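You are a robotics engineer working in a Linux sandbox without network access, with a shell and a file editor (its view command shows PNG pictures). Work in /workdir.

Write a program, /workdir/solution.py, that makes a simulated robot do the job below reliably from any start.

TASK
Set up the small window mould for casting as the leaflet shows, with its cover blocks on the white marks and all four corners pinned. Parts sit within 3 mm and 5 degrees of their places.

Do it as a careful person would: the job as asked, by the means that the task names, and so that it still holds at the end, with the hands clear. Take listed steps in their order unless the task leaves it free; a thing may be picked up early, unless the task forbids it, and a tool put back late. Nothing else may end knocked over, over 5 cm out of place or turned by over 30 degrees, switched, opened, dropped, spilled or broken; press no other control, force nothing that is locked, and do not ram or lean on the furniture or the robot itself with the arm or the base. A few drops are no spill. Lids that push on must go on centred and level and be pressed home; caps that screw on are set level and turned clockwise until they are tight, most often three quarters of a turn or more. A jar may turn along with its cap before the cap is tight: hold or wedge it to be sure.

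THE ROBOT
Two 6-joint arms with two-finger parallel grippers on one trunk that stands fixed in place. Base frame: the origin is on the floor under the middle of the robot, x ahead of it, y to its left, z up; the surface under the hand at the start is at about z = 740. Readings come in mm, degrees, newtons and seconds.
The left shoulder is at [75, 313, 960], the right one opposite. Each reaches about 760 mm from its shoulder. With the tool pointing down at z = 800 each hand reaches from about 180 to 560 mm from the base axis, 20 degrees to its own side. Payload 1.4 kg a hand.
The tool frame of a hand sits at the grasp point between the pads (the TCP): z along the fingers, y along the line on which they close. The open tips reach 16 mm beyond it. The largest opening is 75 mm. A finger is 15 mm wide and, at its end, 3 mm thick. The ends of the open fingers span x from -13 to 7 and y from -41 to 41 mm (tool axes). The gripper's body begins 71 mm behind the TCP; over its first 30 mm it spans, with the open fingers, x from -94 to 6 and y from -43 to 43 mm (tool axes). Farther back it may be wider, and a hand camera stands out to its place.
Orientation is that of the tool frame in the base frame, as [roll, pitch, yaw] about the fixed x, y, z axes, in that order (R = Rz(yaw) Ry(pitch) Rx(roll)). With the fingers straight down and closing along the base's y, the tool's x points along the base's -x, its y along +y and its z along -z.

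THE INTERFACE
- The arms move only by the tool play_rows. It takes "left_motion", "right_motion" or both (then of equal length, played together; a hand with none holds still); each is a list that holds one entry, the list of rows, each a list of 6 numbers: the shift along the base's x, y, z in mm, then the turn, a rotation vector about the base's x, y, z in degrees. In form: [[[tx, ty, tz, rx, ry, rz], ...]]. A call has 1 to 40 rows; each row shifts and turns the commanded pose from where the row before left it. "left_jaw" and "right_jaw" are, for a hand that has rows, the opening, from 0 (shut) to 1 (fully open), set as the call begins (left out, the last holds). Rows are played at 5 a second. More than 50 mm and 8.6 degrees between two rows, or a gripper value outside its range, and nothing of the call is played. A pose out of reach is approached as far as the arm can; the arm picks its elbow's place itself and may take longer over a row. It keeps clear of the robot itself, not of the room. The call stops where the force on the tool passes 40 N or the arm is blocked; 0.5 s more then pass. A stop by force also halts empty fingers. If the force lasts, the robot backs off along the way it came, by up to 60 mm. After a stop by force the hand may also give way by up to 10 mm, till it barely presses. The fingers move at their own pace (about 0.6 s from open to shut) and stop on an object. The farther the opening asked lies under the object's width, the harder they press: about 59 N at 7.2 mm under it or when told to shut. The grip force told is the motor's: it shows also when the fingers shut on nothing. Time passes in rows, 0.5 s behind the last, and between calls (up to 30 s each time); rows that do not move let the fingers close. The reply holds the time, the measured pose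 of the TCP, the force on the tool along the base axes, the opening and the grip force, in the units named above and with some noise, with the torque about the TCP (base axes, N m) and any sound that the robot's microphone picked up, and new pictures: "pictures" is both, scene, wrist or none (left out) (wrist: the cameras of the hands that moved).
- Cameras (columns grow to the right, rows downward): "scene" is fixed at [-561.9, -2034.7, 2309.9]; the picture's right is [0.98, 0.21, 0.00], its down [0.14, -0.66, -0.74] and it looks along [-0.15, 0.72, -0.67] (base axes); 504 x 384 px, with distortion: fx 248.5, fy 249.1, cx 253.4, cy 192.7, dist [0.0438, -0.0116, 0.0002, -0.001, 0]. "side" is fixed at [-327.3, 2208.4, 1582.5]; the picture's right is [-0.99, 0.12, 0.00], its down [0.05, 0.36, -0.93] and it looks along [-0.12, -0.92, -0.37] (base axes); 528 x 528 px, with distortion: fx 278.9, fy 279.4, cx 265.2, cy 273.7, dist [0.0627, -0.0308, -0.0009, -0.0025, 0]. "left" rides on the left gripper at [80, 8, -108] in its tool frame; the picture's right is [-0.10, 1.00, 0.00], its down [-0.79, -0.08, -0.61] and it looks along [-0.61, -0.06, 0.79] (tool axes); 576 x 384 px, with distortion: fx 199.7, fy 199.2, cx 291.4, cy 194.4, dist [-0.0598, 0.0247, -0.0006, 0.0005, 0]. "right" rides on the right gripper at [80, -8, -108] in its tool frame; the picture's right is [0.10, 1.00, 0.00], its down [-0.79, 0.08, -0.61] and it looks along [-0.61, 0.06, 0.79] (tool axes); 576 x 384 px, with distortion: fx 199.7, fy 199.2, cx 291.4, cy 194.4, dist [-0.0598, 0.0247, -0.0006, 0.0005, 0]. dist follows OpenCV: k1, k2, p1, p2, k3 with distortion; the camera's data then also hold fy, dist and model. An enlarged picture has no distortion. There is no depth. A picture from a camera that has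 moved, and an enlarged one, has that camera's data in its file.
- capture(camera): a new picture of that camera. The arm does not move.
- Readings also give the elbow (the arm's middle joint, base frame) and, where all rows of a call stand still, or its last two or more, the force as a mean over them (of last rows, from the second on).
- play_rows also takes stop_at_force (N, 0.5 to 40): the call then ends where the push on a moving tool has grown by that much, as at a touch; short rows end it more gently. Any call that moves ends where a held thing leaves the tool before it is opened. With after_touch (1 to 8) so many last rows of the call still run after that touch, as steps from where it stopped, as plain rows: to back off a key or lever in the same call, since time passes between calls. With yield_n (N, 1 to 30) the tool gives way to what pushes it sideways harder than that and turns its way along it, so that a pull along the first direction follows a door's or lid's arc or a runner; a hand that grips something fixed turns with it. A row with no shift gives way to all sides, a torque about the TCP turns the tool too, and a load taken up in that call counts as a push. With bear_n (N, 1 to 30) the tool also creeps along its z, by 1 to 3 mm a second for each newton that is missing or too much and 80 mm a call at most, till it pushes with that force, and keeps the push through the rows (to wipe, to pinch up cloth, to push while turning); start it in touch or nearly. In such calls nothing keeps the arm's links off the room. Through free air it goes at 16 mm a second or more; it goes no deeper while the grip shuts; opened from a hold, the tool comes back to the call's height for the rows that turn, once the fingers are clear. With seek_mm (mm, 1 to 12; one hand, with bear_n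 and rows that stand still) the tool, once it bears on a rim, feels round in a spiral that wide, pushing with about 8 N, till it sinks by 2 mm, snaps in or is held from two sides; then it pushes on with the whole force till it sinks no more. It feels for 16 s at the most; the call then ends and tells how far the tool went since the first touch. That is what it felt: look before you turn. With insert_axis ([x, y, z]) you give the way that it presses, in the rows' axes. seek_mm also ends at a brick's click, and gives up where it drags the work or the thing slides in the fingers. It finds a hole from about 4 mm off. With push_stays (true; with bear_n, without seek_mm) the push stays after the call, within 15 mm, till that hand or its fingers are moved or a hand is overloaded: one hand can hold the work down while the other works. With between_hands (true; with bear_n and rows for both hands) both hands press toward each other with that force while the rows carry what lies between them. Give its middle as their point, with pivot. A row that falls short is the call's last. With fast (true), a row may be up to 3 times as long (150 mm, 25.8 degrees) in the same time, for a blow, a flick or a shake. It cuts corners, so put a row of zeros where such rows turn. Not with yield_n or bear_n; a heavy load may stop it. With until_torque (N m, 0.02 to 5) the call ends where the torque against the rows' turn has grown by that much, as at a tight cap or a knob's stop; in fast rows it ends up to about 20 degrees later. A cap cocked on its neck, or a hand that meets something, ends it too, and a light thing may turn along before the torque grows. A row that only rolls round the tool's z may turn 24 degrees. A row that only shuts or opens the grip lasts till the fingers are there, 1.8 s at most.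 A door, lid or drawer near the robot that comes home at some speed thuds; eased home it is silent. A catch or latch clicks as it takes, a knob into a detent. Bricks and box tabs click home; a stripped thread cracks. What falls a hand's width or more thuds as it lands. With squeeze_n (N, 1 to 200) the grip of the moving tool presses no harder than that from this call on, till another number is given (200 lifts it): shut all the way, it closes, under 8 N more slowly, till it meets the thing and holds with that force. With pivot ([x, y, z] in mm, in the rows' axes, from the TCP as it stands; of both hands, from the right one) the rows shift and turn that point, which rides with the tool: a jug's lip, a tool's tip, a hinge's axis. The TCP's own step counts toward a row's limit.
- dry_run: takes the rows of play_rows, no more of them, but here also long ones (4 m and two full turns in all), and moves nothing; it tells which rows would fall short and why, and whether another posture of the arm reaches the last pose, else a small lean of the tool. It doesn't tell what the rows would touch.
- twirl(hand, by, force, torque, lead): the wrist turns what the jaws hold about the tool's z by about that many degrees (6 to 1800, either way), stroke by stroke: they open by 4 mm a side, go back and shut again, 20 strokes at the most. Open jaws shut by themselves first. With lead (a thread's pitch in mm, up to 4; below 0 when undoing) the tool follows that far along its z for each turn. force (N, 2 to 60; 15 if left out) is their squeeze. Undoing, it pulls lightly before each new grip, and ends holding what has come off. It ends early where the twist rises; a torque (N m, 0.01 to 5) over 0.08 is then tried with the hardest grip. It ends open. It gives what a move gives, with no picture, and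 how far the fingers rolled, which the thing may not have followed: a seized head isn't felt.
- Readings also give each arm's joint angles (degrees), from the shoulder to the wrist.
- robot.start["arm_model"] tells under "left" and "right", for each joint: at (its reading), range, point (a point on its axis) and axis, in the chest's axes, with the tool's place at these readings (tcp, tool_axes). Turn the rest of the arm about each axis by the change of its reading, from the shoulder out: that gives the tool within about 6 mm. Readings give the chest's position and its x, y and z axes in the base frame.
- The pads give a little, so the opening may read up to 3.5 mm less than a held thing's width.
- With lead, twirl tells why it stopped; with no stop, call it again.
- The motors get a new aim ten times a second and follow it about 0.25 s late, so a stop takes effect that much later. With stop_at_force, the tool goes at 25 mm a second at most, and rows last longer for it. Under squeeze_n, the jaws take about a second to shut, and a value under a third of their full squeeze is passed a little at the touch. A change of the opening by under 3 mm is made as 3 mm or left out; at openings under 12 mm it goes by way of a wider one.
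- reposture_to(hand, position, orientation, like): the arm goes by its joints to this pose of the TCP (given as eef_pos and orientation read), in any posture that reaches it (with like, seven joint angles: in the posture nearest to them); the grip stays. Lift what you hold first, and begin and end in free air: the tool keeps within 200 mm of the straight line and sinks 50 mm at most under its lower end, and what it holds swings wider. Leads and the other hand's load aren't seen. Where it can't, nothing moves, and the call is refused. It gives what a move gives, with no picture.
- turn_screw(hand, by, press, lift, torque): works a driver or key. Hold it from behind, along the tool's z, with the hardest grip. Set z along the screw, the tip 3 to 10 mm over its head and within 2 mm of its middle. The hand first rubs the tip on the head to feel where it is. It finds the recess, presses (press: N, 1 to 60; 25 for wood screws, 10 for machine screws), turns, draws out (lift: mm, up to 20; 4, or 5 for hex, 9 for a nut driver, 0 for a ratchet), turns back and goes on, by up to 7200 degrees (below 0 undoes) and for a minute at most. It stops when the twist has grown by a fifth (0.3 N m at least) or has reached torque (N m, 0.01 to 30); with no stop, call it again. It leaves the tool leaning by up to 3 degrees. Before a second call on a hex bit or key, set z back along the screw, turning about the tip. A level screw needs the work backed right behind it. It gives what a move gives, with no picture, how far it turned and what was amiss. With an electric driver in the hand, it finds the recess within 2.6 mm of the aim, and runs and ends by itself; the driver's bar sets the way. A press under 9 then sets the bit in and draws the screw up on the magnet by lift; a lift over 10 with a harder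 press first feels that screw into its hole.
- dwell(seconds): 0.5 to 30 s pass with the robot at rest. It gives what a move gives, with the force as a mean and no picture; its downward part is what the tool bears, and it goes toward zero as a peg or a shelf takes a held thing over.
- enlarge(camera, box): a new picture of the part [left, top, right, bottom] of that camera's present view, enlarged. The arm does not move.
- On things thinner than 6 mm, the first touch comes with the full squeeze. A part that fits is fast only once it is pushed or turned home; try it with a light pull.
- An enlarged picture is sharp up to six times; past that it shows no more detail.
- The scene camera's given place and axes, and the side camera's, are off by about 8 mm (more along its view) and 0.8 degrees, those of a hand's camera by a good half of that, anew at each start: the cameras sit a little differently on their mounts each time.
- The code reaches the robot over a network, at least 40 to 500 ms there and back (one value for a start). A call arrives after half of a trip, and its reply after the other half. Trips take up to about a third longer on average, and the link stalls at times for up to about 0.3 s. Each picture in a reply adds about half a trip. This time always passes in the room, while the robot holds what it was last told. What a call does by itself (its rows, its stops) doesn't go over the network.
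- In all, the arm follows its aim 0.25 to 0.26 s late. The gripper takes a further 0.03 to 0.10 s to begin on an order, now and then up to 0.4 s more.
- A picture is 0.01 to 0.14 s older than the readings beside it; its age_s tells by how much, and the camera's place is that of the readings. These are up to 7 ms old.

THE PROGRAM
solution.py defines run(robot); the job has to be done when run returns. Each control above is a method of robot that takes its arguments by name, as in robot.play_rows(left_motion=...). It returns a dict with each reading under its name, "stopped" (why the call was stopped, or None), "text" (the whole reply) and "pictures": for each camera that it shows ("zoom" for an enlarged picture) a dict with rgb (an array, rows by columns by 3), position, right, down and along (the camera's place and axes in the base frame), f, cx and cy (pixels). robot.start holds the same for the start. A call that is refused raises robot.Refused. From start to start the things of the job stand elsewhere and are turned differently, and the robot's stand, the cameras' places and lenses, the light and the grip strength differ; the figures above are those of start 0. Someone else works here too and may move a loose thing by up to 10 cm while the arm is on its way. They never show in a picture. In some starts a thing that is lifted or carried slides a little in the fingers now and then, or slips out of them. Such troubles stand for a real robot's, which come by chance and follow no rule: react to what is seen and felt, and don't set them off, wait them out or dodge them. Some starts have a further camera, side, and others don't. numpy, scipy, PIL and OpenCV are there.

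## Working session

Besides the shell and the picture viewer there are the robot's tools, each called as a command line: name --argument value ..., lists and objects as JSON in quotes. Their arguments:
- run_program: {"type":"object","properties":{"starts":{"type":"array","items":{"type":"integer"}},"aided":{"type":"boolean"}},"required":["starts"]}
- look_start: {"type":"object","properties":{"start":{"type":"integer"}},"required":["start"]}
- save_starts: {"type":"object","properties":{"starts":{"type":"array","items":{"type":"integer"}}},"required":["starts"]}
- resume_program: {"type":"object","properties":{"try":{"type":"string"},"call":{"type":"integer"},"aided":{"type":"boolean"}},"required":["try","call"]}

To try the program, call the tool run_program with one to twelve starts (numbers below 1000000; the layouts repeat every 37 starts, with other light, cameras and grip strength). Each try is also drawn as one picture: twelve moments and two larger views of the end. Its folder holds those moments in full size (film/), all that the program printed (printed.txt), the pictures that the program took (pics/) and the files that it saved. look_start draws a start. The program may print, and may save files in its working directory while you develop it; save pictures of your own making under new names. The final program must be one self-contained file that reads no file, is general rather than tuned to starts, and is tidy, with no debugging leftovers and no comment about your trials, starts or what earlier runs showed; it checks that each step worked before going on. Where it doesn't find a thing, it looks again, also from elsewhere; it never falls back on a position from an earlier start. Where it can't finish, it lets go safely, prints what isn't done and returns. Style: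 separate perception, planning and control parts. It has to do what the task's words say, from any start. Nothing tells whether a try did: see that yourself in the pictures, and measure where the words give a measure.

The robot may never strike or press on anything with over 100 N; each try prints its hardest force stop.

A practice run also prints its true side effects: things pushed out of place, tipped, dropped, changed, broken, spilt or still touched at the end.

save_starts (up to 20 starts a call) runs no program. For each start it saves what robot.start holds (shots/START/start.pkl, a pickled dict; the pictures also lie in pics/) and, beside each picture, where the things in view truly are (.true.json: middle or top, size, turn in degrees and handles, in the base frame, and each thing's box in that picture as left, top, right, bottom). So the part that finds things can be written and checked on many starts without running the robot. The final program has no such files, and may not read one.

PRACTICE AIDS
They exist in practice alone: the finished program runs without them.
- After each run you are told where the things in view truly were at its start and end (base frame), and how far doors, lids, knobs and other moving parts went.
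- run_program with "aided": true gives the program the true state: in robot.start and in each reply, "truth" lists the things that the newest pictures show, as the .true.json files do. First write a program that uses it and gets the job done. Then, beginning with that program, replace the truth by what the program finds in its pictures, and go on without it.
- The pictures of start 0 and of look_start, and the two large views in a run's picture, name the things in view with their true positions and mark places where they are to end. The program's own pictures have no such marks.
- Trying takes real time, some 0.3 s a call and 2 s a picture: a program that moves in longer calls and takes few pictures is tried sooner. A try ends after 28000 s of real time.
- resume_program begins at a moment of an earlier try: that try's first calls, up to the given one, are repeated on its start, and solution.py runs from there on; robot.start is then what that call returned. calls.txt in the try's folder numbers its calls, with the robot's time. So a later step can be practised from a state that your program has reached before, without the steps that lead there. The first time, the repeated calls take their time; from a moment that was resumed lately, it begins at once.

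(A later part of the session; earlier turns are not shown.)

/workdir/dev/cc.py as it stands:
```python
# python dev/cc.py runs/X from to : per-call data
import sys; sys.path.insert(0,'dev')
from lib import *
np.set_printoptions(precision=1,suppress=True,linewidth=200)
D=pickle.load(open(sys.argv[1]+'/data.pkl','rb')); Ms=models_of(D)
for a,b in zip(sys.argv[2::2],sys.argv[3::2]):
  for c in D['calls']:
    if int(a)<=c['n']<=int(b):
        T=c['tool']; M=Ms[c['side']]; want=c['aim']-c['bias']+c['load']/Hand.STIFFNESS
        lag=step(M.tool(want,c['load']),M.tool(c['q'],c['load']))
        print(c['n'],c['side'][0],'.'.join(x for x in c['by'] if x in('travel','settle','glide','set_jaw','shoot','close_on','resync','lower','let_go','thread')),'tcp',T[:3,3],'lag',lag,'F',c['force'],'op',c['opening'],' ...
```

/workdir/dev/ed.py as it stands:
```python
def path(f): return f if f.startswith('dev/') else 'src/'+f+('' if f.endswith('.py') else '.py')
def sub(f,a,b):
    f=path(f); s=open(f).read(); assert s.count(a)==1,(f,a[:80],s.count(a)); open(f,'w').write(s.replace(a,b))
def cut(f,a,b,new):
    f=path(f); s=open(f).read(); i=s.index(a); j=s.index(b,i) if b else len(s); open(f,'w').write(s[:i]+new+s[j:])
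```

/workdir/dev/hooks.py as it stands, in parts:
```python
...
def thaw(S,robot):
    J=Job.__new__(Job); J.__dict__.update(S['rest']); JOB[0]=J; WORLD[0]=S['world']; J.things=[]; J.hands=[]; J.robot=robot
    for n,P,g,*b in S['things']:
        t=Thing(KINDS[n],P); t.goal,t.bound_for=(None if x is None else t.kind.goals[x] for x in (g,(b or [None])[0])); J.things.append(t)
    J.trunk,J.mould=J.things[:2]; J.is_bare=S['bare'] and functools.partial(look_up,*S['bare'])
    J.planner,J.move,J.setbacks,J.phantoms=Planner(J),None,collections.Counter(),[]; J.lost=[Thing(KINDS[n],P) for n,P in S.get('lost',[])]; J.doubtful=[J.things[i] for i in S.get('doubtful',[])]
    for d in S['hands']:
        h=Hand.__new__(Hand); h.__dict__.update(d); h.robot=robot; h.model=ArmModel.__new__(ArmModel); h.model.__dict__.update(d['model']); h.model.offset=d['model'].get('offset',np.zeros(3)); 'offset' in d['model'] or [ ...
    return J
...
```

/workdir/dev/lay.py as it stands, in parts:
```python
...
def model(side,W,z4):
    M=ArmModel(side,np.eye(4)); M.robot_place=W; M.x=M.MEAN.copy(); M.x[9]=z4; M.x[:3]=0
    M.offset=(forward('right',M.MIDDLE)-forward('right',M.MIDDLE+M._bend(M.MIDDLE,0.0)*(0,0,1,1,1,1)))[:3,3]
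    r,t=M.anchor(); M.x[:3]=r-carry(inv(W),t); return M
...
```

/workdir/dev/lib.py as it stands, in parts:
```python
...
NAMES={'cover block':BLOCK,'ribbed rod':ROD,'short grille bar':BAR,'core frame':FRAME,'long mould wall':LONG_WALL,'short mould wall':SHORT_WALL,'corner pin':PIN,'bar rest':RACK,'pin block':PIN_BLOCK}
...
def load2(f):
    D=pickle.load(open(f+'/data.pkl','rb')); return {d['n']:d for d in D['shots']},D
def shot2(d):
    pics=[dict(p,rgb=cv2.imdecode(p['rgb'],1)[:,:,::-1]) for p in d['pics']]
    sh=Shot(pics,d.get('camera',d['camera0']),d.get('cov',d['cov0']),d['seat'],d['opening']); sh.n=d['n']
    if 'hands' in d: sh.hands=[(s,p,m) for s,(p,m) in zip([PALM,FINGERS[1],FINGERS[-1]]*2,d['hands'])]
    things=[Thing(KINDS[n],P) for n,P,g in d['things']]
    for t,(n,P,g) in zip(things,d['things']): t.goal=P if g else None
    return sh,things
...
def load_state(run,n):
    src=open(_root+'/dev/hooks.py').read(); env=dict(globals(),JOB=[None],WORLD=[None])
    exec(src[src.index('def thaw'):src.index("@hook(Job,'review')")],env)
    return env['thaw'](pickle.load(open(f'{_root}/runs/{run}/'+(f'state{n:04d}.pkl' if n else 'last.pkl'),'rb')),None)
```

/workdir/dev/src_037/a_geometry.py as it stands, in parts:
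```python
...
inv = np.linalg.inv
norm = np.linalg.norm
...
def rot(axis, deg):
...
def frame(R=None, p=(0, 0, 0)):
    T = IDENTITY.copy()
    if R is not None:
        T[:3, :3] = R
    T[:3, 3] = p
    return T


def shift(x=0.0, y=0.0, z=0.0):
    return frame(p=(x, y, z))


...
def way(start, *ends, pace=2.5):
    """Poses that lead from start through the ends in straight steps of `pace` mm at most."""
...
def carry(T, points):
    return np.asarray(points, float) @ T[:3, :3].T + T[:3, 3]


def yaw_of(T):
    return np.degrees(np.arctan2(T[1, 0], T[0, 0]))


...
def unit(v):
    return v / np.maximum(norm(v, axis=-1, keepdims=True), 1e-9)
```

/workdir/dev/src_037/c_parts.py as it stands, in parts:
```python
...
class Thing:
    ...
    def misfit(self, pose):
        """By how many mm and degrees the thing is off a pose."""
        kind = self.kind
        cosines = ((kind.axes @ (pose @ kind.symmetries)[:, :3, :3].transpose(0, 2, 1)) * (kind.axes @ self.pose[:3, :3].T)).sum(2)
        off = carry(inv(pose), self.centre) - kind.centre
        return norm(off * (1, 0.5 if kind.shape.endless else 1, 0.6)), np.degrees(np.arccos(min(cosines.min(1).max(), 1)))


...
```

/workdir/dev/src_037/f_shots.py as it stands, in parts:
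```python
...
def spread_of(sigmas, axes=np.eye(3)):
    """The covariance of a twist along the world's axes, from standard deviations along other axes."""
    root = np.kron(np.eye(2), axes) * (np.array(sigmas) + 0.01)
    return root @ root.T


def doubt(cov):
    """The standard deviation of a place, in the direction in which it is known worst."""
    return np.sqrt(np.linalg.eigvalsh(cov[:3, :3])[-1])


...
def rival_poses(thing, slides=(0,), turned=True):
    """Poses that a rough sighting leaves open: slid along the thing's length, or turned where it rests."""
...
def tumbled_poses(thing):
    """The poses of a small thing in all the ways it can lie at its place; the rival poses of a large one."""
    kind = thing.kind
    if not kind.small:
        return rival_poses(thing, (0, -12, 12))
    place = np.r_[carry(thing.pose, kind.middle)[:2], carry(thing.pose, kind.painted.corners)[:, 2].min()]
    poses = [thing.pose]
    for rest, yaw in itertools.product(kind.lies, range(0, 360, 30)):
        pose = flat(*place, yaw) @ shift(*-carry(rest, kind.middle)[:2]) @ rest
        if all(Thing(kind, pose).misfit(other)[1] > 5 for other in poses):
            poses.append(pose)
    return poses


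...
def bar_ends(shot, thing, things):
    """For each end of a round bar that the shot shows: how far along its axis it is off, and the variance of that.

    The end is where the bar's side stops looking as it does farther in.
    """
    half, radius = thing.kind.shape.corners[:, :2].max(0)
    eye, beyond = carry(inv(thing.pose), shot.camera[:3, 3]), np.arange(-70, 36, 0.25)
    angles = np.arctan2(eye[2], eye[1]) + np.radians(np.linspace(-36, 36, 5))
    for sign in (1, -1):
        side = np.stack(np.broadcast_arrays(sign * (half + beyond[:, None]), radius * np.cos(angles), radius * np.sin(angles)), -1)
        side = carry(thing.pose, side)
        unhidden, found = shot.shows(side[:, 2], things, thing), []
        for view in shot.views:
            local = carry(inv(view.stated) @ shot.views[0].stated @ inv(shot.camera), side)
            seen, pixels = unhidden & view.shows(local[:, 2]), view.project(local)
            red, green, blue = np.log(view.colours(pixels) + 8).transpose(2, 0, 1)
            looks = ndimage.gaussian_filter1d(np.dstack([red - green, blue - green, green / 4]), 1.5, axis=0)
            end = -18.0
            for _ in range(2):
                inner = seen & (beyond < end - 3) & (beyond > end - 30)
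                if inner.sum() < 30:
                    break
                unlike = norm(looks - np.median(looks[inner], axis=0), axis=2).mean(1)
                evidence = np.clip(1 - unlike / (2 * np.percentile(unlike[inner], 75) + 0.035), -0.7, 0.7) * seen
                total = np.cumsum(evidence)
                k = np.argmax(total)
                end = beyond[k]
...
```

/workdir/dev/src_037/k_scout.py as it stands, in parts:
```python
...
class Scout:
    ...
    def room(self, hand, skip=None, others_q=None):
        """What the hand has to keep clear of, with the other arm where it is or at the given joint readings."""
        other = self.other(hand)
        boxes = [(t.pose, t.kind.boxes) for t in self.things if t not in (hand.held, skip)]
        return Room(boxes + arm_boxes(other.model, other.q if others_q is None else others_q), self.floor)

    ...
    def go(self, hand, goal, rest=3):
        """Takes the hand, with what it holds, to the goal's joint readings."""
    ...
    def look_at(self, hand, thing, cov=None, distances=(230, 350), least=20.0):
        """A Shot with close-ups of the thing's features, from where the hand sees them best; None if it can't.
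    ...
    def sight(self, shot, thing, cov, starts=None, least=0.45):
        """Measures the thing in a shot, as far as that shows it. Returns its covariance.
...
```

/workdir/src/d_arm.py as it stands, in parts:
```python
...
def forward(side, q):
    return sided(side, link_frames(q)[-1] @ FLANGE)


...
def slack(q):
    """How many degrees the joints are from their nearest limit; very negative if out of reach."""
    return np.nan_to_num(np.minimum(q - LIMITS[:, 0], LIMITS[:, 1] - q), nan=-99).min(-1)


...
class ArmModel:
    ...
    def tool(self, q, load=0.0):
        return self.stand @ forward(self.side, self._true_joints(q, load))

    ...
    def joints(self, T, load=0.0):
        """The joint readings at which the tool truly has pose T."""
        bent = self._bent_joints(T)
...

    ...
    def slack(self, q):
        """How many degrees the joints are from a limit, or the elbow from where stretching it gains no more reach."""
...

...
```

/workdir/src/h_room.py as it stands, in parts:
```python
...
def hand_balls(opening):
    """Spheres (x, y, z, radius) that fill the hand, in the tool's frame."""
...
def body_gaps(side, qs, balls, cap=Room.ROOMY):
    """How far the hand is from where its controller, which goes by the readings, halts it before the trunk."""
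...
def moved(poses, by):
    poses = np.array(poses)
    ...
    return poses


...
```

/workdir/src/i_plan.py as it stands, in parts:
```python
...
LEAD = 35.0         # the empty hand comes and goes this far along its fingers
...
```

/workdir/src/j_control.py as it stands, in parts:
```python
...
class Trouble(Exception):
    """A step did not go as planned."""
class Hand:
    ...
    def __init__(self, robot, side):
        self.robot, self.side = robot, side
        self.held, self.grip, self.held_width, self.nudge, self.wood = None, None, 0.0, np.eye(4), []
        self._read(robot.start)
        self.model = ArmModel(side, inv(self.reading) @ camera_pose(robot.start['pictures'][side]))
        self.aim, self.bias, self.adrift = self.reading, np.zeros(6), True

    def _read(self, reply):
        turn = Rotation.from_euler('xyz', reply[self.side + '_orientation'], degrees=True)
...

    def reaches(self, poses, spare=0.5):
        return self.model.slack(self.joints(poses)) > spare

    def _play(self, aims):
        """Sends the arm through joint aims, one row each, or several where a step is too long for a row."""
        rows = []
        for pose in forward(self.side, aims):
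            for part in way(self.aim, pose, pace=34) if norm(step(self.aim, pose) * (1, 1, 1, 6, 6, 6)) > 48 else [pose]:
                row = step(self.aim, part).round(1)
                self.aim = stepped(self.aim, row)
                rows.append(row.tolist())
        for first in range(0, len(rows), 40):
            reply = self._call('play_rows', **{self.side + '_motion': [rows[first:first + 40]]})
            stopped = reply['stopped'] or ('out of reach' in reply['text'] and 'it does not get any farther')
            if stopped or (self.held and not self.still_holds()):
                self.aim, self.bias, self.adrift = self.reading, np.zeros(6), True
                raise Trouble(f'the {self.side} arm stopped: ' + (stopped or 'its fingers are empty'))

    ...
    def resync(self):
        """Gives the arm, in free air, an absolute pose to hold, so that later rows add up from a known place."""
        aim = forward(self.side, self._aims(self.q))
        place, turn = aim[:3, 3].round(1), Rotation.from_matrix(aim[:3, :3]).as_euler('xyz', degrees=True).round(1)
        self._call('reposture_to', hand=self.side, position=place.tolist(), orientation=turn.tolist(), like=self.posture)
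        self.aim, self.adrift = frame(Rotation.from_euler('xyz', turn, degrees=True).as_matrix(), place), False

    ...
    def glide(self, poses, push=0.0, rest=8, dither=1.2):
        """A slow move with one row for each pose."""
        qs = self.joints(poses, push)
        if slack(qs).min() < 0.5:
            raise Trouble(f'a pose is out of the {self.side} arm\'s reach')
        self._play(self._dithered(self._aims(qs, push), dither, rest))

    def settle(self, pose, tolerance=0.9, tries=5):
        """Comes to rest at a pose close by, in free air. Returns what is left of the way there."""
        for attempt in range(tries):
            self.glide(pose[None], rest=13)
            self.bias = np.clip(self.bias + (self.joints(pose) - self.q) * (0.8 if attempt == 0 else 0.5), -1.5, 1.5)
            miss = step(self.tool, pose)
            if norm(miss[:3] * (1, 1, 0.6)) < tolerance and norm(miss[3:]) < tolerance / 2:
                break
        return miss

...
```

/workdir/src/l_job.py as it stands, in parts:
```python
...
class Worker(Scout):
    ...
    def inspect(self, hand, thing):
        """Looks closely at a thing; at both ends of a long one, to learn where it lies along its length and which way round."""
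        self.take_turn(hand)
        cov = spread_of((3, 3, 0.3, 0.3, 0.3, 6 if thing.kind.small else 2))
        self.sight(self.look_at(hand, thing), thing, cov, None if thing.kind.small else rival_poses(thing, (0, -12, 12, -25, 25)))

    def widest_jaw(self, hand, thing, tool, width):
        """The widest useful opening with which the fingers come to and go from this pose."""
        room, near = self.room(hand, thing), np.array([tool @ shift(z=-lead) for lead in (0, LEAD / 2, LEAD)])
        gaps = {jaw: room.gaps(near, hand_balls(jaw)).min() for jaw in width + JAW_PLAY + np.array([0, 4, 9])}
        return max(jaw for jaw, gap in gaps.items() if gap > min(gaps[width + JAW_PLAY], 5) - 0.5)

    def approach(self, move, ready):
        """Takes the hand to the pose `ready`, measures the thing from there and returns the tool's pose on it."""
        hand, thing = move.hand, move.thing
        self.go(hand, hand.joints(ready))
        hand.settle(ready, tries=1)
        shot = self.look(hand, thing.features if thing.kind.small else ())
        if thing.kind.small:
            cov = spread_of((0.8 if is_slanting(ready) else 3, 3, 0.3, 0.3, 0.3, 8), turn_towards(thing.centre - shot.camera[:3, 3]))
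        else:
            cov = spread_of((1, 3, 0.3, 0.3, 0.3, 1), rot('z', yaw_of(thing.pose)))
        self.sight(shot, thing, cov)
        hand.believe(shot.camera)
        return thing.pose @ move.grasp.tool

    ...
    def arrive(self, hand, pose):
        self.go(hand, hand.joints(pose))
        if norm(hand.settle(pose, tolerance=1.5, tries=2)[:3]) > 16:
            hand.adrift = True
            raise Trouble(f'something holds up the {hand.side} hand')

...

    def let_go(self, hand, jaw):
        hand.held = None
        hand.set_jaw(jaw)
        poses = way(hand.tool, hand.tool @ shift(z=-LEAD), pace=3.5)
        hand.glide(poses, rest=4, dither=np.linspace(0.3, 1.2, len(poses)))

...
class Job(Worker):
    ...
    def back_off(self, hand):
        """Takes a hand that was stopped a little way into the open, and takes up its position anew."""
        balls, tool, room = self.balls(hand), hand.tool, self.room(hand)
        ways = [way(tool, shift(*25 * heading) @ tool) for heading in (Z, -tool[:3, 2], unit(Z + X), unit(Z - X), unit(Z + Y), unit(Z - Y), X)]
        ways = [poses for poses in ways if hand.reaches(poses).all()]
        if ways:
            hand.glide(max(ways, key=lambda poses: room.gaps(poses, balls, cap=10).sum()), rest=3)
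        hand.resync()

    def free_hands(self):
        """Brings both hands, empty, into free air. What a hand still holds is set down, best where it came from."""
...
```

View /workdir/pics/mont.png

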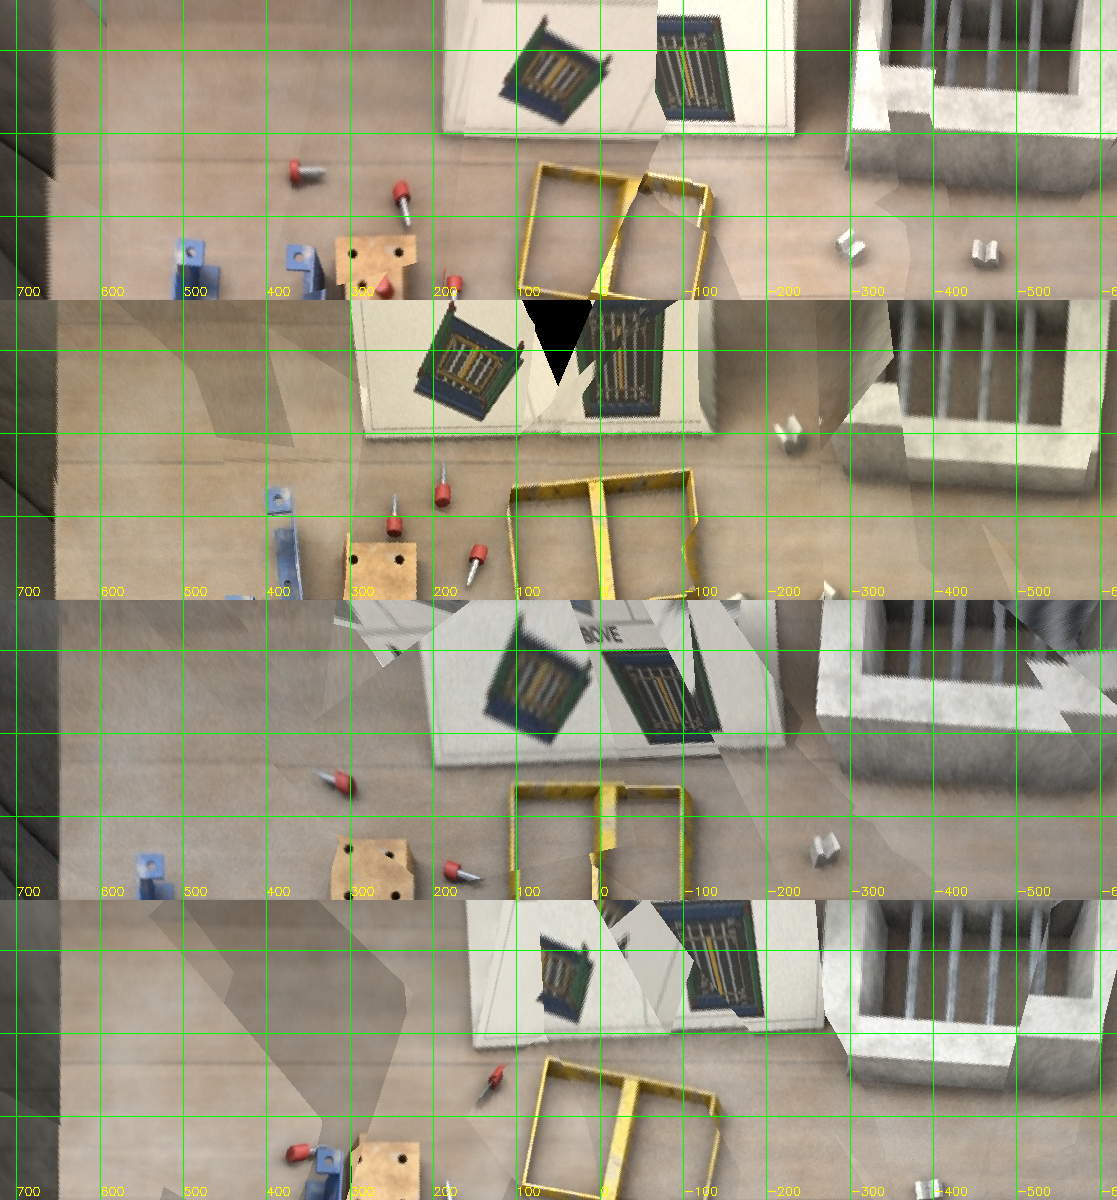

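```bash
cd /workdir && export OMP_NUM_THREADS=1 && ls runs/037_start3 | head -50 | tr '\n' ' '; grep -n -A22 "^MOVE.*core frame" runs/037_start3/log.txt | tail -32 | cut -c1-420; sed -n '/SHORTROW 461/,+8p' runs/037_start3/log.txt | cut -c1-300 | head -5; grep -n "^46[0-3]" runs/037_start3/calls.txt | cut -c1-400
```

```text
calls.txt data.pkl film film.png last.pkl log.txt pics printed.txt prof.out solution.py state0075.pkl state0112.pkl state0133.pkl state0159.pkl state0188.pkl state0222.pkl state0251.pkl state0289.pkl state0330.pkl state0357.pkl state0389.pkl state0415.pkl state0471.pkl state0530.pkl state0565.pkl state0580.pkl state0629.pkl state0657.pkl state0690.pkl state0724.pkl state0749.pkl state0761.pkl state0806.pkl state0820.pkl 239-    look 447 l fix[ 0.6 -0.2  1.4 -0.1  0.   0. ]
240-      measure n636 sup0.94 sc257 d[  1.7   1.4 -11.9  -0.5   8.1   0.1] sig[0.5 0.5 0.2] cam[-0.  0. -0.]
241-    look 451 r fix[-0.3 -0.1 -0.7  0.2 -0.2  0.1]
242-      measure n2226 sup0.89 sc766 d[-1.8 -2.2  0.1 -0.6  0.  -0.3] sig[0.1 0.2 0.2] cam[ 0.  0. -0.]
243-    settle 455 x3 [-2.7 -0.6 -1.  -0.   0.5 -0.1]
244-  lower 458 True [-0.7 -2.3  0.9 -0.7 -0.3 -0. ]
245-SHORTROW 461 left hand out of reach, approached as far as the arm can: row 1 (row 1: the arm would meet the robot's body; short by 4.0 mm and 1.0 degrees) [('left', [324.2, -11.2, 821.9], [62.1, 23.6, 0.0, 126.5, -3.8, 132.9, 51.0])]
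246-the left arm stopped: it does not get any farther
--
293:MOVE 506 core frame right risk4.0 [-1. -1.] lean6 -> [0. 0.] lean6 goal grip[-0.1  0.  13. ] askew0
294-    settle 509 x1 [ 0.6  0.4 -0.3  0.2 -0.2 -0.1]
295-    look 510 r fix[ 0.2 -0.  -0.5  0.   0.  -0. ]
296-      measure n864 sup0.98 sc374 d[-0.1  0.1  0.   0.  -0.   0. ] sig[0.1 0.2 0.2] cam[ 0. -0. -0.]
297-    settle 511 x1 [ 0.5 -0.  -0.1  0.1  0.2 -0.1]
298-  picked 514 opening 15.5
299-    settle 517 x2 [-1.1  0.6 -1.  -0.2 -0.   0.1]
300-    look 518 r fix[ 0.5 -0.1 -0.5  0.  -0.  -0.1]
301-      measure n1091 sup0.99 sc472 d[-1.1 -0.2 -1.6 -0.1 -0.   0.1] sig[0.1 0.1 0.1] cam[ 0.  0. -0.]
302-    settle 521 x3 [-0.2  0.   0.1  0.2 -0.1  0.1]
303-  lower 524 True [-0.3 -0.3  0.3  0.1 -0.  -0. ]
304-    look 530 r fix[ 0.3 -1.1 -0.5  0.1 -0.1 -0.1]
305-      measure n2175 sup0.91 sc849 d[-0.3 -0.3  0.1 -0.2  0.   0. ] sig[0.1 0.1 0.2] cam[ 0. -0. -0.]
306-  CHECK 530 off [-0.3 -0.3  0.1] [0.4 0.2]
307-STATE 530 cpu 132
308-    look 535 l free
309-      measure n1917 sup0.94 sc130 d[ 0.1 -1.1 -0.   0.1  0.1 -0.3] sig[0.9 0.9 0.3] cam[ 0.1  0.  -0. ]
310-MOVE 535 long wall left risk3.7 [ 12. 524.] lean36 -> [118.   0.] lean36 goal grip[12.4  4.2 19.8] askew0
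311-    settle 538 x1 [ 1.2  1.1  1.3  0.2 -0.2  0.1]
312-    look 539 l free
313-      measure n208 sup0.96 sc6 d[-0.2  0.9  0.   0.1 -0.1  0. ] sig[1.  1.  0.3] cam[-0.2 -0.5 -0.5]
314-    settle 540 x1 [ 0.5  0.7  0.7  0.1 -0.  -0.1]
315-  picked 543 opening 3.0
SHORTROW 461 left hand out of reach, approached as far as the arm can: row 1 (row 1: the arm would meet the robot's body; short by 4.0 mm and 1.0 degrees) [('left', [324.2, -11.2, 821.9], [62.1, 23.6, 0.0, 126.5, -3.8, 132.9, 51.0])]
the left arm stopped: it does not get any farther
RECOVER 461 [(None, True, 33.3), (None, False, 30.3)]
SHORTROW 462 left hand out of reach, approached as far as the arm can: row 1 (row 1: the arm would meet the robot's body; short by 6.0 mm and 1.0 degrees) [('left', [324.2, -10.7, 821.5], [62.1, 23.6, 0.0, 126.4, -3.6, 132.9, 51.0])]
the left arm stopped: it does not get any farther
460:460 1473.9 s play_rows
461:461 1475.7 s play_rows
462:462 1476.8 s play_rows
463:463 1477.9 s play_rows
```

```bash
cd /workdir && export OMP_NUM_THREADS=1 && K=rod,bar python dev/s.py 037 2 7 19 | cut -c1-200 | head -70
```

```text
== start2
  a cover block is off its place
273 rod l5.8 [-59 -384]30>[92 0]15 OFF[-0.5 -27 -0.9] [27 0]
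  a ribbed rod is off its place
310 rod l5.1 [92 -28]23>[92 0]23 ok
  REVIEW 342 cover block True [-0.9 -0.9 0] [1.3 0.4]
  REVIEW 345 cover block True [-0.9 0.3 0] [0.9 0.6]
354 rod r4.4 [-59 -422]15>[-92 0]0 OFF[1.1 -22.7 0.1] [22.7 0.3]
  a ribbed rod is off its place
390 rod l5.6 [-91 -28]18>[-92 0]18 ok
  REVIEW 418 cover block True [1.5 -0.1 0] [1.5 0.4]
  REVIEW 421 cover block True [1.4 -1.5 0] [2.1 0.2]
429 bar l3.9 [-88 -232]0>[0 -22]0 ok
460 bar l3.9 [-89 -271]6>[0 66]6 OFF[2.9 -0.5 0.1] [2.9 0]
  a grille bar is off its place
497 bar r3.9 [3 65]15>[0 66]15 ok
532 bar r3.9 [-86 -346]0>[0 22]15 ok
561 bar r3.9 [-86 -310]0>[0 -66]0 OFF[-2.4 0.5 0] [2.4 0]
  a grille bar is off its place
589 bar r4.2 [-3 -65]18>[0 -66]18 ok
  the left arm stopped: stopped in row 6 (left hand): the held thing left the tool; the commanded pose is now the measured one
   stock short wall [((9.0), (293.0), (0.99), (0.73)), ((-65.0), (216.0), (0.66), (0.38)), (
   IDENT 768 short wall at [8 294 24] z-axis [-0 -0 1]
  REVIEW 771 cover block True [-1 -0.8 0] [1.3 0.4]
  REVIEW 775 ribbed rod True [1.3 -1.2 -0] [1.4 0.1]
  REVIEW 779 ribbed rod True [-0.5 0.4 0.1] [0.5 0]
  a corner pin is not where it was
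   stock corner pin [((157.0), (517.0), (0.87), (0.63))] FALLEN
   IDENT 963 corner pin at [154 517 4] z-axis [-0.1 1 -0]
  a pose is out of the left arm's reach
   IDENT 1049 corner pin at [314 284 4] z-axis [0.8 -0.5 0]
  a pose is out of the left arm's reach
  calls 1181 t 3496.1 cpu 328 placed 19
== start7
235 rod l5.0 [-67 -391]35>[92 0]23
  a ribbed rod is not where it was
   stock ribbed rod [((-36.0), (-386.0), (0.83), (0.65))] FALLEN
   IDENT 263 ribbed rod at [-36 -387 13] z-axis [-0 -0 1] err[39.6 7.3 -0.8] yaw-0 tilt0
268 rod l5.2 [-36 -390]30>[92 0]0 OFF[0.8 -22.6 0.1] [22.6 0.2] err[0.3 7.4 0.6]
  a ribbed rod is off its place
302 rod r4.9 [93 -30]18>[92 0]18 ok
  REVIEW 334 cover block True [0.5 0.9 0] [1 0.6]
  REVIEW 337 cover block True [-0.8 0.6 0] [1 0.3]
342 rod r4.4 [-65 -430]15>[-92 0]0 OFF[1.1 -4 0.2] [4 0.3] err[0.6 0 0.7]
  a ribbed rod is off its place
373 rod r5.4 [-92 -4]18>[-92 0]18 ok
  REVIEW 402 cover block True [0.5 0.7 0] [0.9 0.4]
  REVIEW 406 cover block True [-1.1 -1.7 0] [2 0.7]
415 bar l3.9 [-98 -244]0>[0 22]0 F[1.2 -0.2 4] F[0.6 -0.6 3.8] OFF[-4.4 0 0] [4.4 0] err[1.6 0 0.4]
  a grille bar is off its place
458 bar r3.9 [-6 22]6>[0 22]6 F[-0.6 0.7 5.3] F[0.7 0.4 3.9] ok
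501 bar r3.9 [-79 -279]0>[0 66]15 OFF[-13.5 -0.2 -0] [13.5 0.1] err[1.5 -0.2 0.4]
  a grille bar is off its place
530 bar l4.2 [-15 66]18>[0 66]18 OFF[2.9 -0.3 0] [2.9 0.1] err[-0.1 -0.3 0.4]
  a grille bar is off its place
556 bar r4.3 [3 65]23>[0 66]23 ok
585 bar r5.4 [-90 -320]0>[0 -66]0 ok
616 bar r4.6 [-77 -356]18>[0 -22]23 OFF[-6.2 -0.4 -0] [6.2 0.1] err[0.8 -0.4 0.4]
  a grille bar is off its place
644 bar r4.5 [-6 -23]18>[0 -22]18 ok
  a core frame is not where it was
   stock core frame [((275.0), (-26.0), (0.92), (0.64))] FALLEN
   IDENT 695 core frame at [277 -24 5] z-axis [-0 -0 1] err[1.4 1.3 -0.3] yaw1 tilt0
  a corner pin is not where it was
   stock corner pin [((-128.0), (164.0), (0.96), (0.57)), ((-210.0), (160.0), (0.64), (0.87)
   IDENT 1004 corner pin at [-127 163 54] z-axis [0 0 1] err[1 -1.5 -2.5] yaw12 tilt0
  REVIEW 1004 corner pin True [0.5 -1.5 -2.9] [2.3 0.3]
  calls 1036 t 3114.5 cpu 229 placed 19
== start19
229 rod l6.0 [-24 -412]50>[92 0]24
```

```bash
cd /workdir && export OMP_NUM_THREADS=1 && for r in 2 7; do echo == $r; grep -E "stock (ribbed|grille)" runs/037_start$r/log.txt | cut -c1-200; grep -B2 -E "^MOVE.*(ribbed|grille)" runs/037_start$r/log.txt | grep -v "^--" | cut -c1-150 | head -24; done; cat > dev/q2.py <<'E'
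from lib import *
q=np.array([[62.1,23.6,126.5,-3.8,132.9,51.0]]); print(body_gaps('left',q,hand_balls(33)), forward('left',q)[0].round(2))
B=hand_balls(33); g=[body_gaps('left',q,B[i:i+1])[0] for i in range(len(B))]; print(B[np.argmin(g)])
E
python dev/q2.py
```

```text
== 2
  stock grille bar [((-85.0), (-272.0), (0.92), (0.86)), ((-81.0), (-234.0), (0.88), (0.86)), ((-86.0), (-308.0), (0.71), (0.85)), ((-71.0), (-346.0), (0.63), (0.84))] 
  stock ribbed rod [((-59.0), (-384.0), (0.9), (0.68)), ((-59.0), (-422.0), (0.89), (0.64))] 
    look 273 l free
      measure n526 sup0.74 sc-3 d[-0.   0.  -0.  -0.   0.   0.4] sig[3.  1.7 0.3] cam[ 0. -0.  0.]
MOVE 273 ribbed rod left risk5.8 [ -59. -384.] lean30 -> [92.  0.] lean15 goal grip[-0.5  0.  14. ] askew0
    look 310 l fix[-0.2 -0.2 -0.2  0.2  0.   0.1]
      measure n519 sup0.95 sc-0 d[-0.2 -0.9 -0.  -0.  -0.  -0. ] sig[0.1 0.5 0.3] cam[ 0. -0.  0.]
MOVE 310 ribbed rod left risk5.1 [ 92. -28.] lean23 -> [92.  0.] lean23 goal grip[-0.5  0.  14. ] askew0
    look 354 r fix[ 0.3  0.3  0.4 -0.1 -0.1  0. ]
      measure n529 sup0.86 sc-2 d[-0.   0.2 -0.   0.  -0.   0.1] sig[3.  0.7 0.3] cam[-0. -0.  0.]
MOVE 354 ribbed rod right risk4.4 [ -59. -422.] lean15 -> [-92.   0.] lean0 goal grip[-0.5  0.   9. ] askew0
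    look 390 l fix[ 0.7  0.2  0.2 -0.1 -0.  -0.1]
      measure n472 sup0.85 sc-2 d[-0.1 -5.3  0.  -0.1 -0.  -0. ] sig[0.1 0.6 0.3] cam[ 0. -0.  0.]
MOVE 390 ribbed rod left risk5.6 [-91. -28.] lean18 -> [-92.   0.] lean18 goal grip[-0.5  0.   9. ] askew0
    look 429 l fix[ 0.6 -0.3  0.8  0.  -0.1  0. ]
      measure n374 sup0.80 sc-2 d[-7.   1.9  0.   0.   0.2  0.1] sig[1.3 0.3 0.3] cam[0. 0. 0.]
MOVE 429 grille bar left risk3.9 [ -88. -232.] lean0 -> [  0. -22.] lean0 goal grip[-0.5  0.   8. ] askew0
    look 460 r fix[-0.4  0.4  0.2 -0.1  0.1 -0.2]
      measure n463 sup0.78 sc-2 d[-3.8  1.2  0.  -0.   0.   0.1] sig[1.3 0.3 0.3] cam[ 0. -0.  0.]
MOVE 460 grille bar left risk3.9 [ -89. -271.] lean6 -> [ 0. 66.] lean6 goal grip[-0.5  0.   8. ] askew0
    look 497 r fix[-0.3 -0.1 -1.1  0.1 -0.1  0. ]
      measure n488 sup0.79 sc-2 d[-0.2 -0.1 -0.   0.   0.  -0. ] sig[0.7 0.2 0.3] cam[-0.  0.  0.]
MOVE 497 grille bar right risk3.9 [ 3. 65.] lean15 -> [ 0. 66.] lean15 goal grip[-0.5  0.   8. ] askew0
    look 532 r fix[ 0.4 -0.   0.6 -0.   0.2  0.1]
      measure n482 sup0.83 sc-2 d[-15.1  -0.3  -0.   -0.    0.    0.8] sig[1.3 0.4 0.3] cam[-0.  -0.   0.1]
MOVE 532 grille bar right risk3.9 [ -86. -346.] lean0 -> [ 0. 22.] lean15 goal grip[-0.5  0.   8. ] askew0
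== 7
  stock grille bar [((-80.0), (-240.0), (0.87), (0.77)), ((-79.0), (-279.0), (0.78), (0.8)), ((-81.0), (-318.0), (0.65), (0.83)), ((-77.0), (-355.0), (0.6), (0.86))] 
  stock ribbed rod [((-66.0), (-430.0), (0.92), (0.7)), ((-50.0), (-388.0), (0.9), (0.64))] 
  stock ribbed rod [((-36.0), (-386.0), (0.83), (0.65))] FALLEN
    look 235 l free
      measure n555 sup0.81 sc-2 d[-17.   -3.3   0.   -0.    0.    0.8] sig[1.7 1.7 0.3] cam[ 0. -0.  0.] err[9.6 0.7 0. ] yaw0 tilt0
MOVE 235 ribbed rod left risk5.0 [ -67. -391.] lean35 -> [92.  0.] lean23 goal grip[-0.5  0.  14. ] askew0
    look 268 l fix[ 0.3  1.3 -1.4  0.1 -0.3  0. ]
      measure n350 sup0.84 sc-1 d[ 0.6 -3.1  0.  -0.   0.   0.5] sig[3.  1.1 0.3] cam[-0.   0.  -0.3] err[40.2  4.2 -0.8] yaw0 tilt0
MOVE 268 ribbed rod left risk5.2 [ -36. -390.] lean30 -> [92.  0.] lean0 goal grip[-0.5  0.  14. ] askew0
    look 302 r fix[-0.3  0.6  1.1  0.1 -0.1 -0. ]
      measure n491 sup0.86 sc-2 d[ 0.  -7.2  0.   0.  -0.   0.1] sig[0.2 0.7 0.3] cam[-0.  0.  0.] err[0.4 0.2 0.6] yaw-0 tilt29
MOVE 302 ribbed rod right risk4.9 [ 93. -30.] lean18 -> [92.  0.] lean18 goal grip[-0.5  0.   9. ] askew0
    look 342 r free
      measure n524 sup0.97 sc-0 d[ 0.7 -0.6  0.   0.  -0.   0.3] sig[2.9 1.1 0.3] cam[-0.   0.1 -0. ] err[3.6 0.8 0. ] yaw-0 tilt0
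MOVE 342 ribbed rod right risk4.4 [ -65. -430.] lean15 -> [-92.   0.] lean0 goal grip[-0.5  0.   9. ] askew0
    look 373 r fix[ 0.5 -0.8  0.6  0.1  0.1 -0.2]
      measure n539 sup0.88 sc-1 d[-0.4 -0.3 -0.  -0.  -0.   0. ] sig[0.1 0.6 0.3] cam[ 0. -0.  0.] err[ 0.2 -0.3  0.7] yaw-0 tilt18
MOVE 373 ribbed rod right risk5.4 [-92.  -4.] lean18 -> [-92.   0.] lean18 goal grip[-0.5  0.   9. ] askew0
    look 415 l free
      measure n470 sup0.69 sc-4 d[-18.5  -4.1   0.   -0.    0.2  -0.4] sig[1.6 1.2 0.3] cam[0.3 0.1 0. ] err[ 6.5 -0.1  0. ] yaw-0 tilt0
MOVE 415 grille bar left risk3.9 [ -98. -244.] lean0 -> [ 0. 22.] lean0 goal grip[-0.5  0.   8. ] askew0
    look 458 r fix[0.3 0.  0.8 0.1 0.  0.1]
      measure n494 sup0.78 sc-2 d[-1.1 -0.  -0.  -0.  -0.  -0. ] sig[0.7 0.2 0.3] cam[ 0. -0.  0.] err[ 0.5 -0.   0.4] yaw-0 tilt0
MOVE 458 grille bar right risk3.9 [-6. 22.] lean6 -> [ 0. 22.] lean6 goal grip[-0.5  0.   8. ] askew0
    look 501 r fix[ 0.3  0.4  0.3 -0.1 -0.1  0.1]
      measure n458 sup0.90 sc-1 d[ 0.  -0.2 -0.  -0.   0.  -1. ] sig[3.  0.6 0.3] cam[ 0. -0. -0.] err[17.8  2.9  0. ] yaw-0 tilt0
MOVE 501 grille bar right risk3.9 [ -79. -279.] lean0 -> [ 0. 66.] lean15 goal grip[-0.5  0.   8. ] askew0
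[-13.33] [[ -0.61  -0.01   0.79 324.31]
 [ -0.06   1.    -0.04 -10.81]
 [ -0.79  -0.07  -0.61 821.8 ]
 [  0.    -0.     0.     1.  ]]
[  89.   16. -124.   17.]
```

```bash
cd /workdir && export OMP_NUM_THREADS=1 && cat > dev/ee.py <<'E'
from ed import *
sub('f_shots',"np.arange(-70, 36, 0.25)","np.arange(-85, 50, 0.25)")
sub('f_shots',"            end = -18.0\n","            end = -45.0\n")
E
cat > dev/be.py <<'E'
from lib import *
# bar_ends against the truth, for priors that are off along the axis
res=collections.defaultdict(list); bad=[]
for r in sys.argv[1:]:
    S,D=load2('runs/'+r); W=D['world']
    for n,d in S.items():
        for m in d['measures']:
            if d['things'][m['index']][0] not in('ribbed rod','grille bar') or len(d['pics'])<2 or d['held'] or not d['truth']: continue
            sh,things=shot2(d); t=things[m['index']]; t.pose=m['after']; sh.camera=m['camera2']
            T=[carry(W,x['centre']) for x in d['truth'] if NAMES.get(x['name']) is t.kind]
            if not T: continue
            e=min((carry(inv(t.pose),c) for c in T),key=lambda e:abs(e[1]))
            if abs(e[1])>10: continue
            p0=t.pose@shift(e[0])
            for off in (0,12,-12,25,-25,40,-40):
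                t.pose=p0@shift(-off); E=np.array(list(bar_ends(sh,t,things)))
                v=np.average(E[:,0],weights=1/E[:,1])-off if len(E) else np.nan; res[off].append(v)
                if off==0 and not abs(v)<3: bad.append((r[4:],n,round(e[0]),round(float(v),1)))
for o,v in res.items(): v=np.abs(v); print(o,len(v),'none',np.isnan(v).sum(),'good',(v<2.5).sum(),'bad',(v>5).sum())
print(bad)
E
python dev/be.py 037_start7 037_start8 037_start10 037_start19 035_start9; python dev/ee.py;  python dev/be.py 037_start7 037_start8 037_start10 037_start19 035_start9
```

```text
0 114 none 3 good 108 bad 1
12 114 none 3 good 109 bad 0
-12 114 none 3 good 109 bad 0
25 114 none 3 good 109 bad 0
-25 114 none 3 good 109 bad 0
40 114 none 106 good 2 bad 6
-40 114 none 89 good 0 bad 25
[('start7', 259, -40, nan), ('start7', 342, -4, 11.5), ('start7', 501, -18, nan), ('start7', 616, -6, nan), ('start19', 256, 2, -3.1), ('start19', 261, 3, -3.0)]
0 114 none 3 good 108 bad 1
12 114 none 3 good 109 bad 0
-12 114 none 3 good 109 bad 0
25 114 none 3 good 108 bad 1
-25 114 none 3 good 109 bad 0
40 114 none 3 good 108 bad 0
-40 114 none 3 good 108 bad 0
[('start7', 259, -40, nan), ('start7', 342, -4, 11.5), ('start7', 501, -18, nan), ('start7', 616, -6, nan), ('start19', 256, 2, -3.1), ('start19', 261, 3, -3.0)]
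```

```bash
cd /workdir && export OMP_NUM_THREADS=1 && cat > dev/ee.py <<'E'
from ed import *
cut('l_job',"        cov = spread_of((3, 3, 0.3, 0.3, 0.3, 6 if","    def widest_jaw",'''        kind = thing.kind
        for _ in range(3):
            before, axes = thing.centre, rot('z', yaw_of(thing.pose))
            cov = spread_of((15 if kind.shape.endless else 3, 3, 0.3, 0.3, 0.3, 6 if kind.small else 2), axes)
            cov = self.sight(self.look_at(hand, thing), thing, cov, None if kind.small else rival_poses(thing, (0, -12, 12, -25, 25)))
            if doubt(cov) < 4 and norm(thing.centre - before) < 8:
                return

''')
sub('j_control','''        qs = self.joints(poses, push)
        if slack(qs).min() < 0.5:
            raise Trouble(f'a pose is out of the {self.side} arm\\'s reach')
        self._play(''','''        qs = self.joints(self.within_reach(poses), push)
        self._play(''')
sub('j_control','''    def _play(self, aims):''','''    def within_reach(self, poses):
        """The poses, drawn in by a few mm where the arm falls short of them."""
        for _ in range(4):
            short = ~self.reaches(poses)
            if not short.any():
                return poses
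            poses = moved(poses, short[..., None] * unit(self.model.shoulder_place - poses[..., :3, 3]))
        raise Trouble(f'a pose is out of the {self.side} arm\\'s reach')

    def _play(self, aims):''')
sub('j_control',"        for attempt in range(tries):\n","        pose = self.within_reach(pose)\n        for attempt in range(tries):\n")
sub('j_control',"    def reaches(self, poses, spare=0.5):\n        return self.model.slack(self.joints(poses)) > spare","    def reaches(self, poses, spare=0.5):\n        return np.asarray(self.model.slack(self.joints(poses)) > spare)")
sub('l_job',"self.go(hand, hand.joints(ready))","self.go(hand, hand.joints(hand.within_reach(ready)))")
sub('l_job',"        self.go(hand, hand.joints(pose))\n        if norm(","        self.go(hand, hand.joints(hand.within_reach(pose)))\n        if norm(")
sub('l_job','''        poses = way(hand.tool, hand.tool @ shift(z=-LEAD), pace=3.5)
''','''        tool, back = hand.tool, -hand.tool[:3, 2]
        ways = [way(tool, moved(tool, LEAD * heading), pace=3.5) for heading in (back, unit(Z + back), Z)]
        poses = max(ways, key=lambda poses: min(self.leeway(hand, poses[-1:])[0], 0))
''')
sub('l_job','''    def let_go(self, hand, jaw):''','''    def leeway(self, hand, poses):
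        """For each pose, how far the hand's controller is from halting it before the trunk; very negative out of reach."""
        gaps, reached = np.full(len(poses), -99.0), hand.reaches(poses)
        gaps[reached] = body_gaps(hand.side, hand.joints(poses)[reached], hand_balls(hand.opening), 10)
        return gaps

    def let_go(self, hand, jaw):''')
cut('l_job',"        ways = [poses for poses in ways if hand.reaches","        hand.resync()\n\n    def free_hands",'''        luck = self.rng.uniform(0, 1 + 4 * hand.halts, len(ways))
        merits = [np.minimum(room.gaps(poses, balls, cap=10), self.leeway(hand, poses)).mean() for poses in ways] + luck
        hand.halts += 1
        hand.glide(ways[np.argmax(merits)], rest=3)
''')
sub('j_control',"self.aim, self.bias, self.adrift = self.reading, np.zeros(6), True\n\n    def _read","self.aim, self.bias, self.adrift, self.halts = self.reading, np.zeros(6), True, 0\n\n    def _read")
sub('j_control',"        self.aim, self.adrift = frame(Rotation.from_euler('xyz', turn, degrees=True).as_matrix(), place), False","        self.aim, self.adrift, self.halts = frame(Rotation.from_euler('xyz', turn, degrees=True).as_matrix(), place), False, 0")
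sub('c_parts',"np.arccos(min(cosines.min(1).max(), 1))","np.arccos(np.clip(cosines.min(1).max(), -1, 1))")
sub('dev/hooks.py',"h.__dict__.update(d); h.robot=robot;","h.halts=0; h.__dict__.update(d); h.robot=robot;")
E
python dev/ee.py; sed -n '/^MOVE 538/,/^MOVE 5[5-9]/p' runs/037_start19/log.txt | cut -c1-220 | head -30;  Q=1 python dev/cc.py runs/037_start19 540 556 | cut -c1-200
```

```text
MOVE 538 long wall left risk3.4 [-10. 347.] lean24 -> [118.   0.] lean24 goal grip[ 8.4  4.2 22.1] askew0
    settle 541 x1 [ 4.9 15.1  3.1  2.6 -1.3  0.5]
    look 542 l fix[ 1.2  0.7 -1.   0.  -0.1  0.1]
      measure n169 sup0.95 sc-0 d[-0.   0.8  0.   0.2  0.1 -0.2] sig[1.  0.6 0.3] cam[ 0.  -0.1 -0.2] err[-1.1  1.   0.2] yaw-0 tilt0
STOP 543 stopped in row 3 (left hand): the force on the tool passed its limit at 40 N (the readings are from after the stop); the commanded pose is now the measured one
the left arm stopped: stopped in row 3 (left hand): the force on the tool passed its limit at 40 N (the readings are from after the stop); the commanded pose is now the measured one
RECOVER 543 [(None, True, 21.4), (None, False, 30.2)]
STATE 545 cpu 151
    look 549 l fix[-0.2  1.1  1.2 -0.1  0.   0.2]
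      measure n1892 sup0.83 sc117 d[ 2.1 -3.1 -0.  -0.3 -0.2 -0.1] sig[0.7 0.4 0.3] cam[-0.1  0.2  0.8] err[ 1.  -2.1  0.1] yaw-0 tilt0
MOVE 549 long wall left risk4.1 [ -8. 345.] lean42 -> [118.   0.] lean42 goal grip[14.2  4.2 18.3] askew0
    settle 552 x1 [-0.1  0.1  0.4 -0.1  0.   0.3]
    look 553 l fix[ 0.4  1.7  0.2 -0.1  0.   0.2]
      measure n195 sup0.94 sc5 d[0.2 1.8 0.1 0.4 0.  0.1] sig[1.  0.7 0.3] cam[-0.5 -0.4 -0.8] err[ 1.2 -0.3  0.3] yaw-0 tilt0
    settle 555 x2 [-0.2  0.7  0.5  0.2  0.   0.1]
  picked 558 opening 2.9
    settle 560 x1 [ 1.2 -0.5  1.1 -0.1 -0.4  0.1]
    look 561 l fix[ 0.   0.9  2.6  0.3 -0.1 -0. ]
      measure n171 sup0.97 sc3 d[ 0.2  1.  -1.5  0.2 -0.5  0. ] sig[0.1 2.6 0.7] cam[ 0. -0.  0.] err[ 0.2 -3.9 -1. ] yaw-0 tilt1
    look 565 r fix[ 0.4 -0.1  0.4  0.1  0.1  0. ]
      measure n1005 sup0.94 sc95 d[ 0.2  3.4  0.7  0.1  0.3 -0.1] sig[0.4 0.2 0.4] cam[-0. -0.  0.] err[ 0.4 -0.5 -0.4] yaw-0 tilt1
    settle 569 x3 [ 0.1  0.4 -0.6  0.2 -0.1 -0.1]
  lower 572 True [-1.3  0.  -0.2  0.1  0.1 -0.1]
    look 578 l fix[ 1.  -0.2  0.3 -0.  -0.2 -0. ]
      measure n1227 sup0.82 sc87 d[-0.8  0.7 -0.2 -0.1 -0.1 -0.1] sig[0.1 0.3 0.2] cam[-0. -0. -0.] err[ 0.4 -0.3 -0.2] yaw-0 tilt0
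  CHECK 578 off [ 0.4  0.7 -0.2] [0.8 0.2]
STATE 578 cpu 159
    look 582 l free
      measure n1672 sup0.89 sc110 d[-0.5  0.5  0.  -0.   0.1  0.1] sig[0.9 1.  0.3] cam[ 0.1 -0.2 -0.2] err[-0.5  0.4  0. ] yaw-0 tilt0
MOVE 582 long wall left risk3.7 [ 41. 526.] lean18 -> [-118.    0.] lean18 goal grip[ 6.3 -4.2 22.9] askew0
540 l travel tcp [-29.3 328.5  69.3] lag [ -3.5 -14.9  -0.4  -2.3   1.   -0.6] F [-1.1, -0.9, 0.3] op 21.4 bias [ 1.  -0.1  0.5  1.5 -1.5  1.2] q [-22.6  23.1 117.1  21.5  79.1 -24. ]
541 l settle.glide tcp [-30.7 328.4  66.6] lag [ -4.9 -15.1  -3.1  -2.6   1.3  -0.5] F [-0.5, 0.5, -0.1] op 21.4 bias [ 1.  -0.1  0.5  1.5 -1.5  1.2] q [-22.7  23.5 117.1  21.5  78.9 -24. ]
542 l shoot tcp [-30.7 328.4  66.6] lag [-1.  -3.  -0.6 -0.6  0.3 -0.1] F [-0.2, -0.4, 0.1] op 21.4 bias [ 0.2 -0.1  0.1  0.2 -0.2  0.2] q [-22.7  23.5 117.1  21.5  78.9 -24. ]
543 l settle.glide tcp [-28.8 333.2  63. ] lag [ -7.3 -10.9   2.9  -1.8   1.3  -0.2] F [-0.5, -0.8, 0.2] op 21.4 bias [ 0.2 -0.1  0.1  0.2 -0.2  0.2] q [-22.7  24.5 116.9  20.4  79.9 -24.1]
544 l glide tcp [-29.5 331.   85.6] lag [-0.6 -2.1 -2.3  0.   0.4 -0.1] F [-0.7, -0.2, -0.2] op 21.4 bias [0. 0. 0. 0. 0. 0.] q [-22.3  21.6 114.9  25.6  80.2 -23.8]
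545 l resync tcp [-29.6 331.3  85.6] lag [-0.8 -1.8 -2.3  0.   0.3  0. ] F [-0.2, -0.1, -0.6] op 21.4 bias [0. 0. 0. 0. 0. 0.] q [-22.4  21.5 115.   25.5  80.1 -23.8]
546 l travel tcp [  4.5 294.3 190.8] lag [-1.4 -0.1 -1.9 -0.2  0.1  0.3] F [0.1, -0.3, -0.9] op 21.4 bias [0. 0. 0. 0. 0. 0.] q [ -0.5  35.3  74.   77.  109.5 -59.3]
547 l shoot tcp [  4.5 294.3 190.9] lag [-1.4 -0.1 -1.8 -0.2  0.1  0.3] F [-1.1, 0.4, 0.0] op 21.4 bias [0. 0. 0. 0. 0. 0.] q [ -0.5  35.3  74.   77.  109.5 -59.3]
550 l set_jaw tcp [  4.7 294.3 190.9] lag [-1.2 -0.1 -1.7 -0.2  0.   0.3] F [0.5, 0.4, -0.4] op 21.4 bias [0. 0. 0. 0. 0. 0.] q [ -0.5  35.3  74.   76.9 109.5 -59.3]
551 l travel tcp [-33.6 340.8  63.7] lag [-0.2 -0.6  0.5  0.   0.2 -0.1] F [0.9, -0.2, -0.2] op 21.4 bias [0. 0. 0. 0. 0. 0.] q [-28.   16.5 137.3  -9.7  71.1 -25.2]
552 l settle.glide tcp [-33.3 341.3  62.8] lag [ 0.1 -0.1 -0.4  0.1 -0.1 -0.2] F [0.1, 0.9, -0.9] op 21.4 bias [0. 0. 0. 0. 0. 0.] q [-28.2  16.7 137.5 -10.4  70.9 -25.4]
553 l shoot tcp [-33.3 341.1  62.8] lag [ 0.  -0.2 -0.1 -0.   0.1 -0. ] F [-0.7, 0.0, 0.0] op 21.4 bias [-0.  -0.1 -0.   0.1  0.1  0.2] q [-28.1  16.7 137.4 -10.2  71.  -25.3]
554 l settle.glide tcp [-29.2 342.3  54.4] lag [-3.  -0.5 -1.2 -0.2  0.5  0.4] F [-0.5, -0.3, -0.7] op 21.4 bias [-0.  -0.1 -0.   0.1  0.1  0.2] q [-27.7  19.3 136.7 -12.   71.7 -24.7]
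555 l settle.glide tcp [-26.  342.1  55. ] lag [ 0.2 -0.7 -0.6 -0.2 -0.  -0.1] F [-0.3, 0.5, -0.2] op 21.4 bias [ 0.1  0.1 -0.3 -0.1 -0.1  0. ] q [-27.6  19.5 136.4 -12.4  71.4 -24.8]
556 l glide tcp [ -8.6 343.8  38.9] lag [ 1.1  1.3  1.5  0.1 -0.2  0.1] F [-2.3, 0.1, -0.3] op 21.4 bias [ 0.   0.  -0.3 -0.1 -0.  -0. ] q [-26.4  25.2 133.4 -15.7  72.4 -23.7]
```

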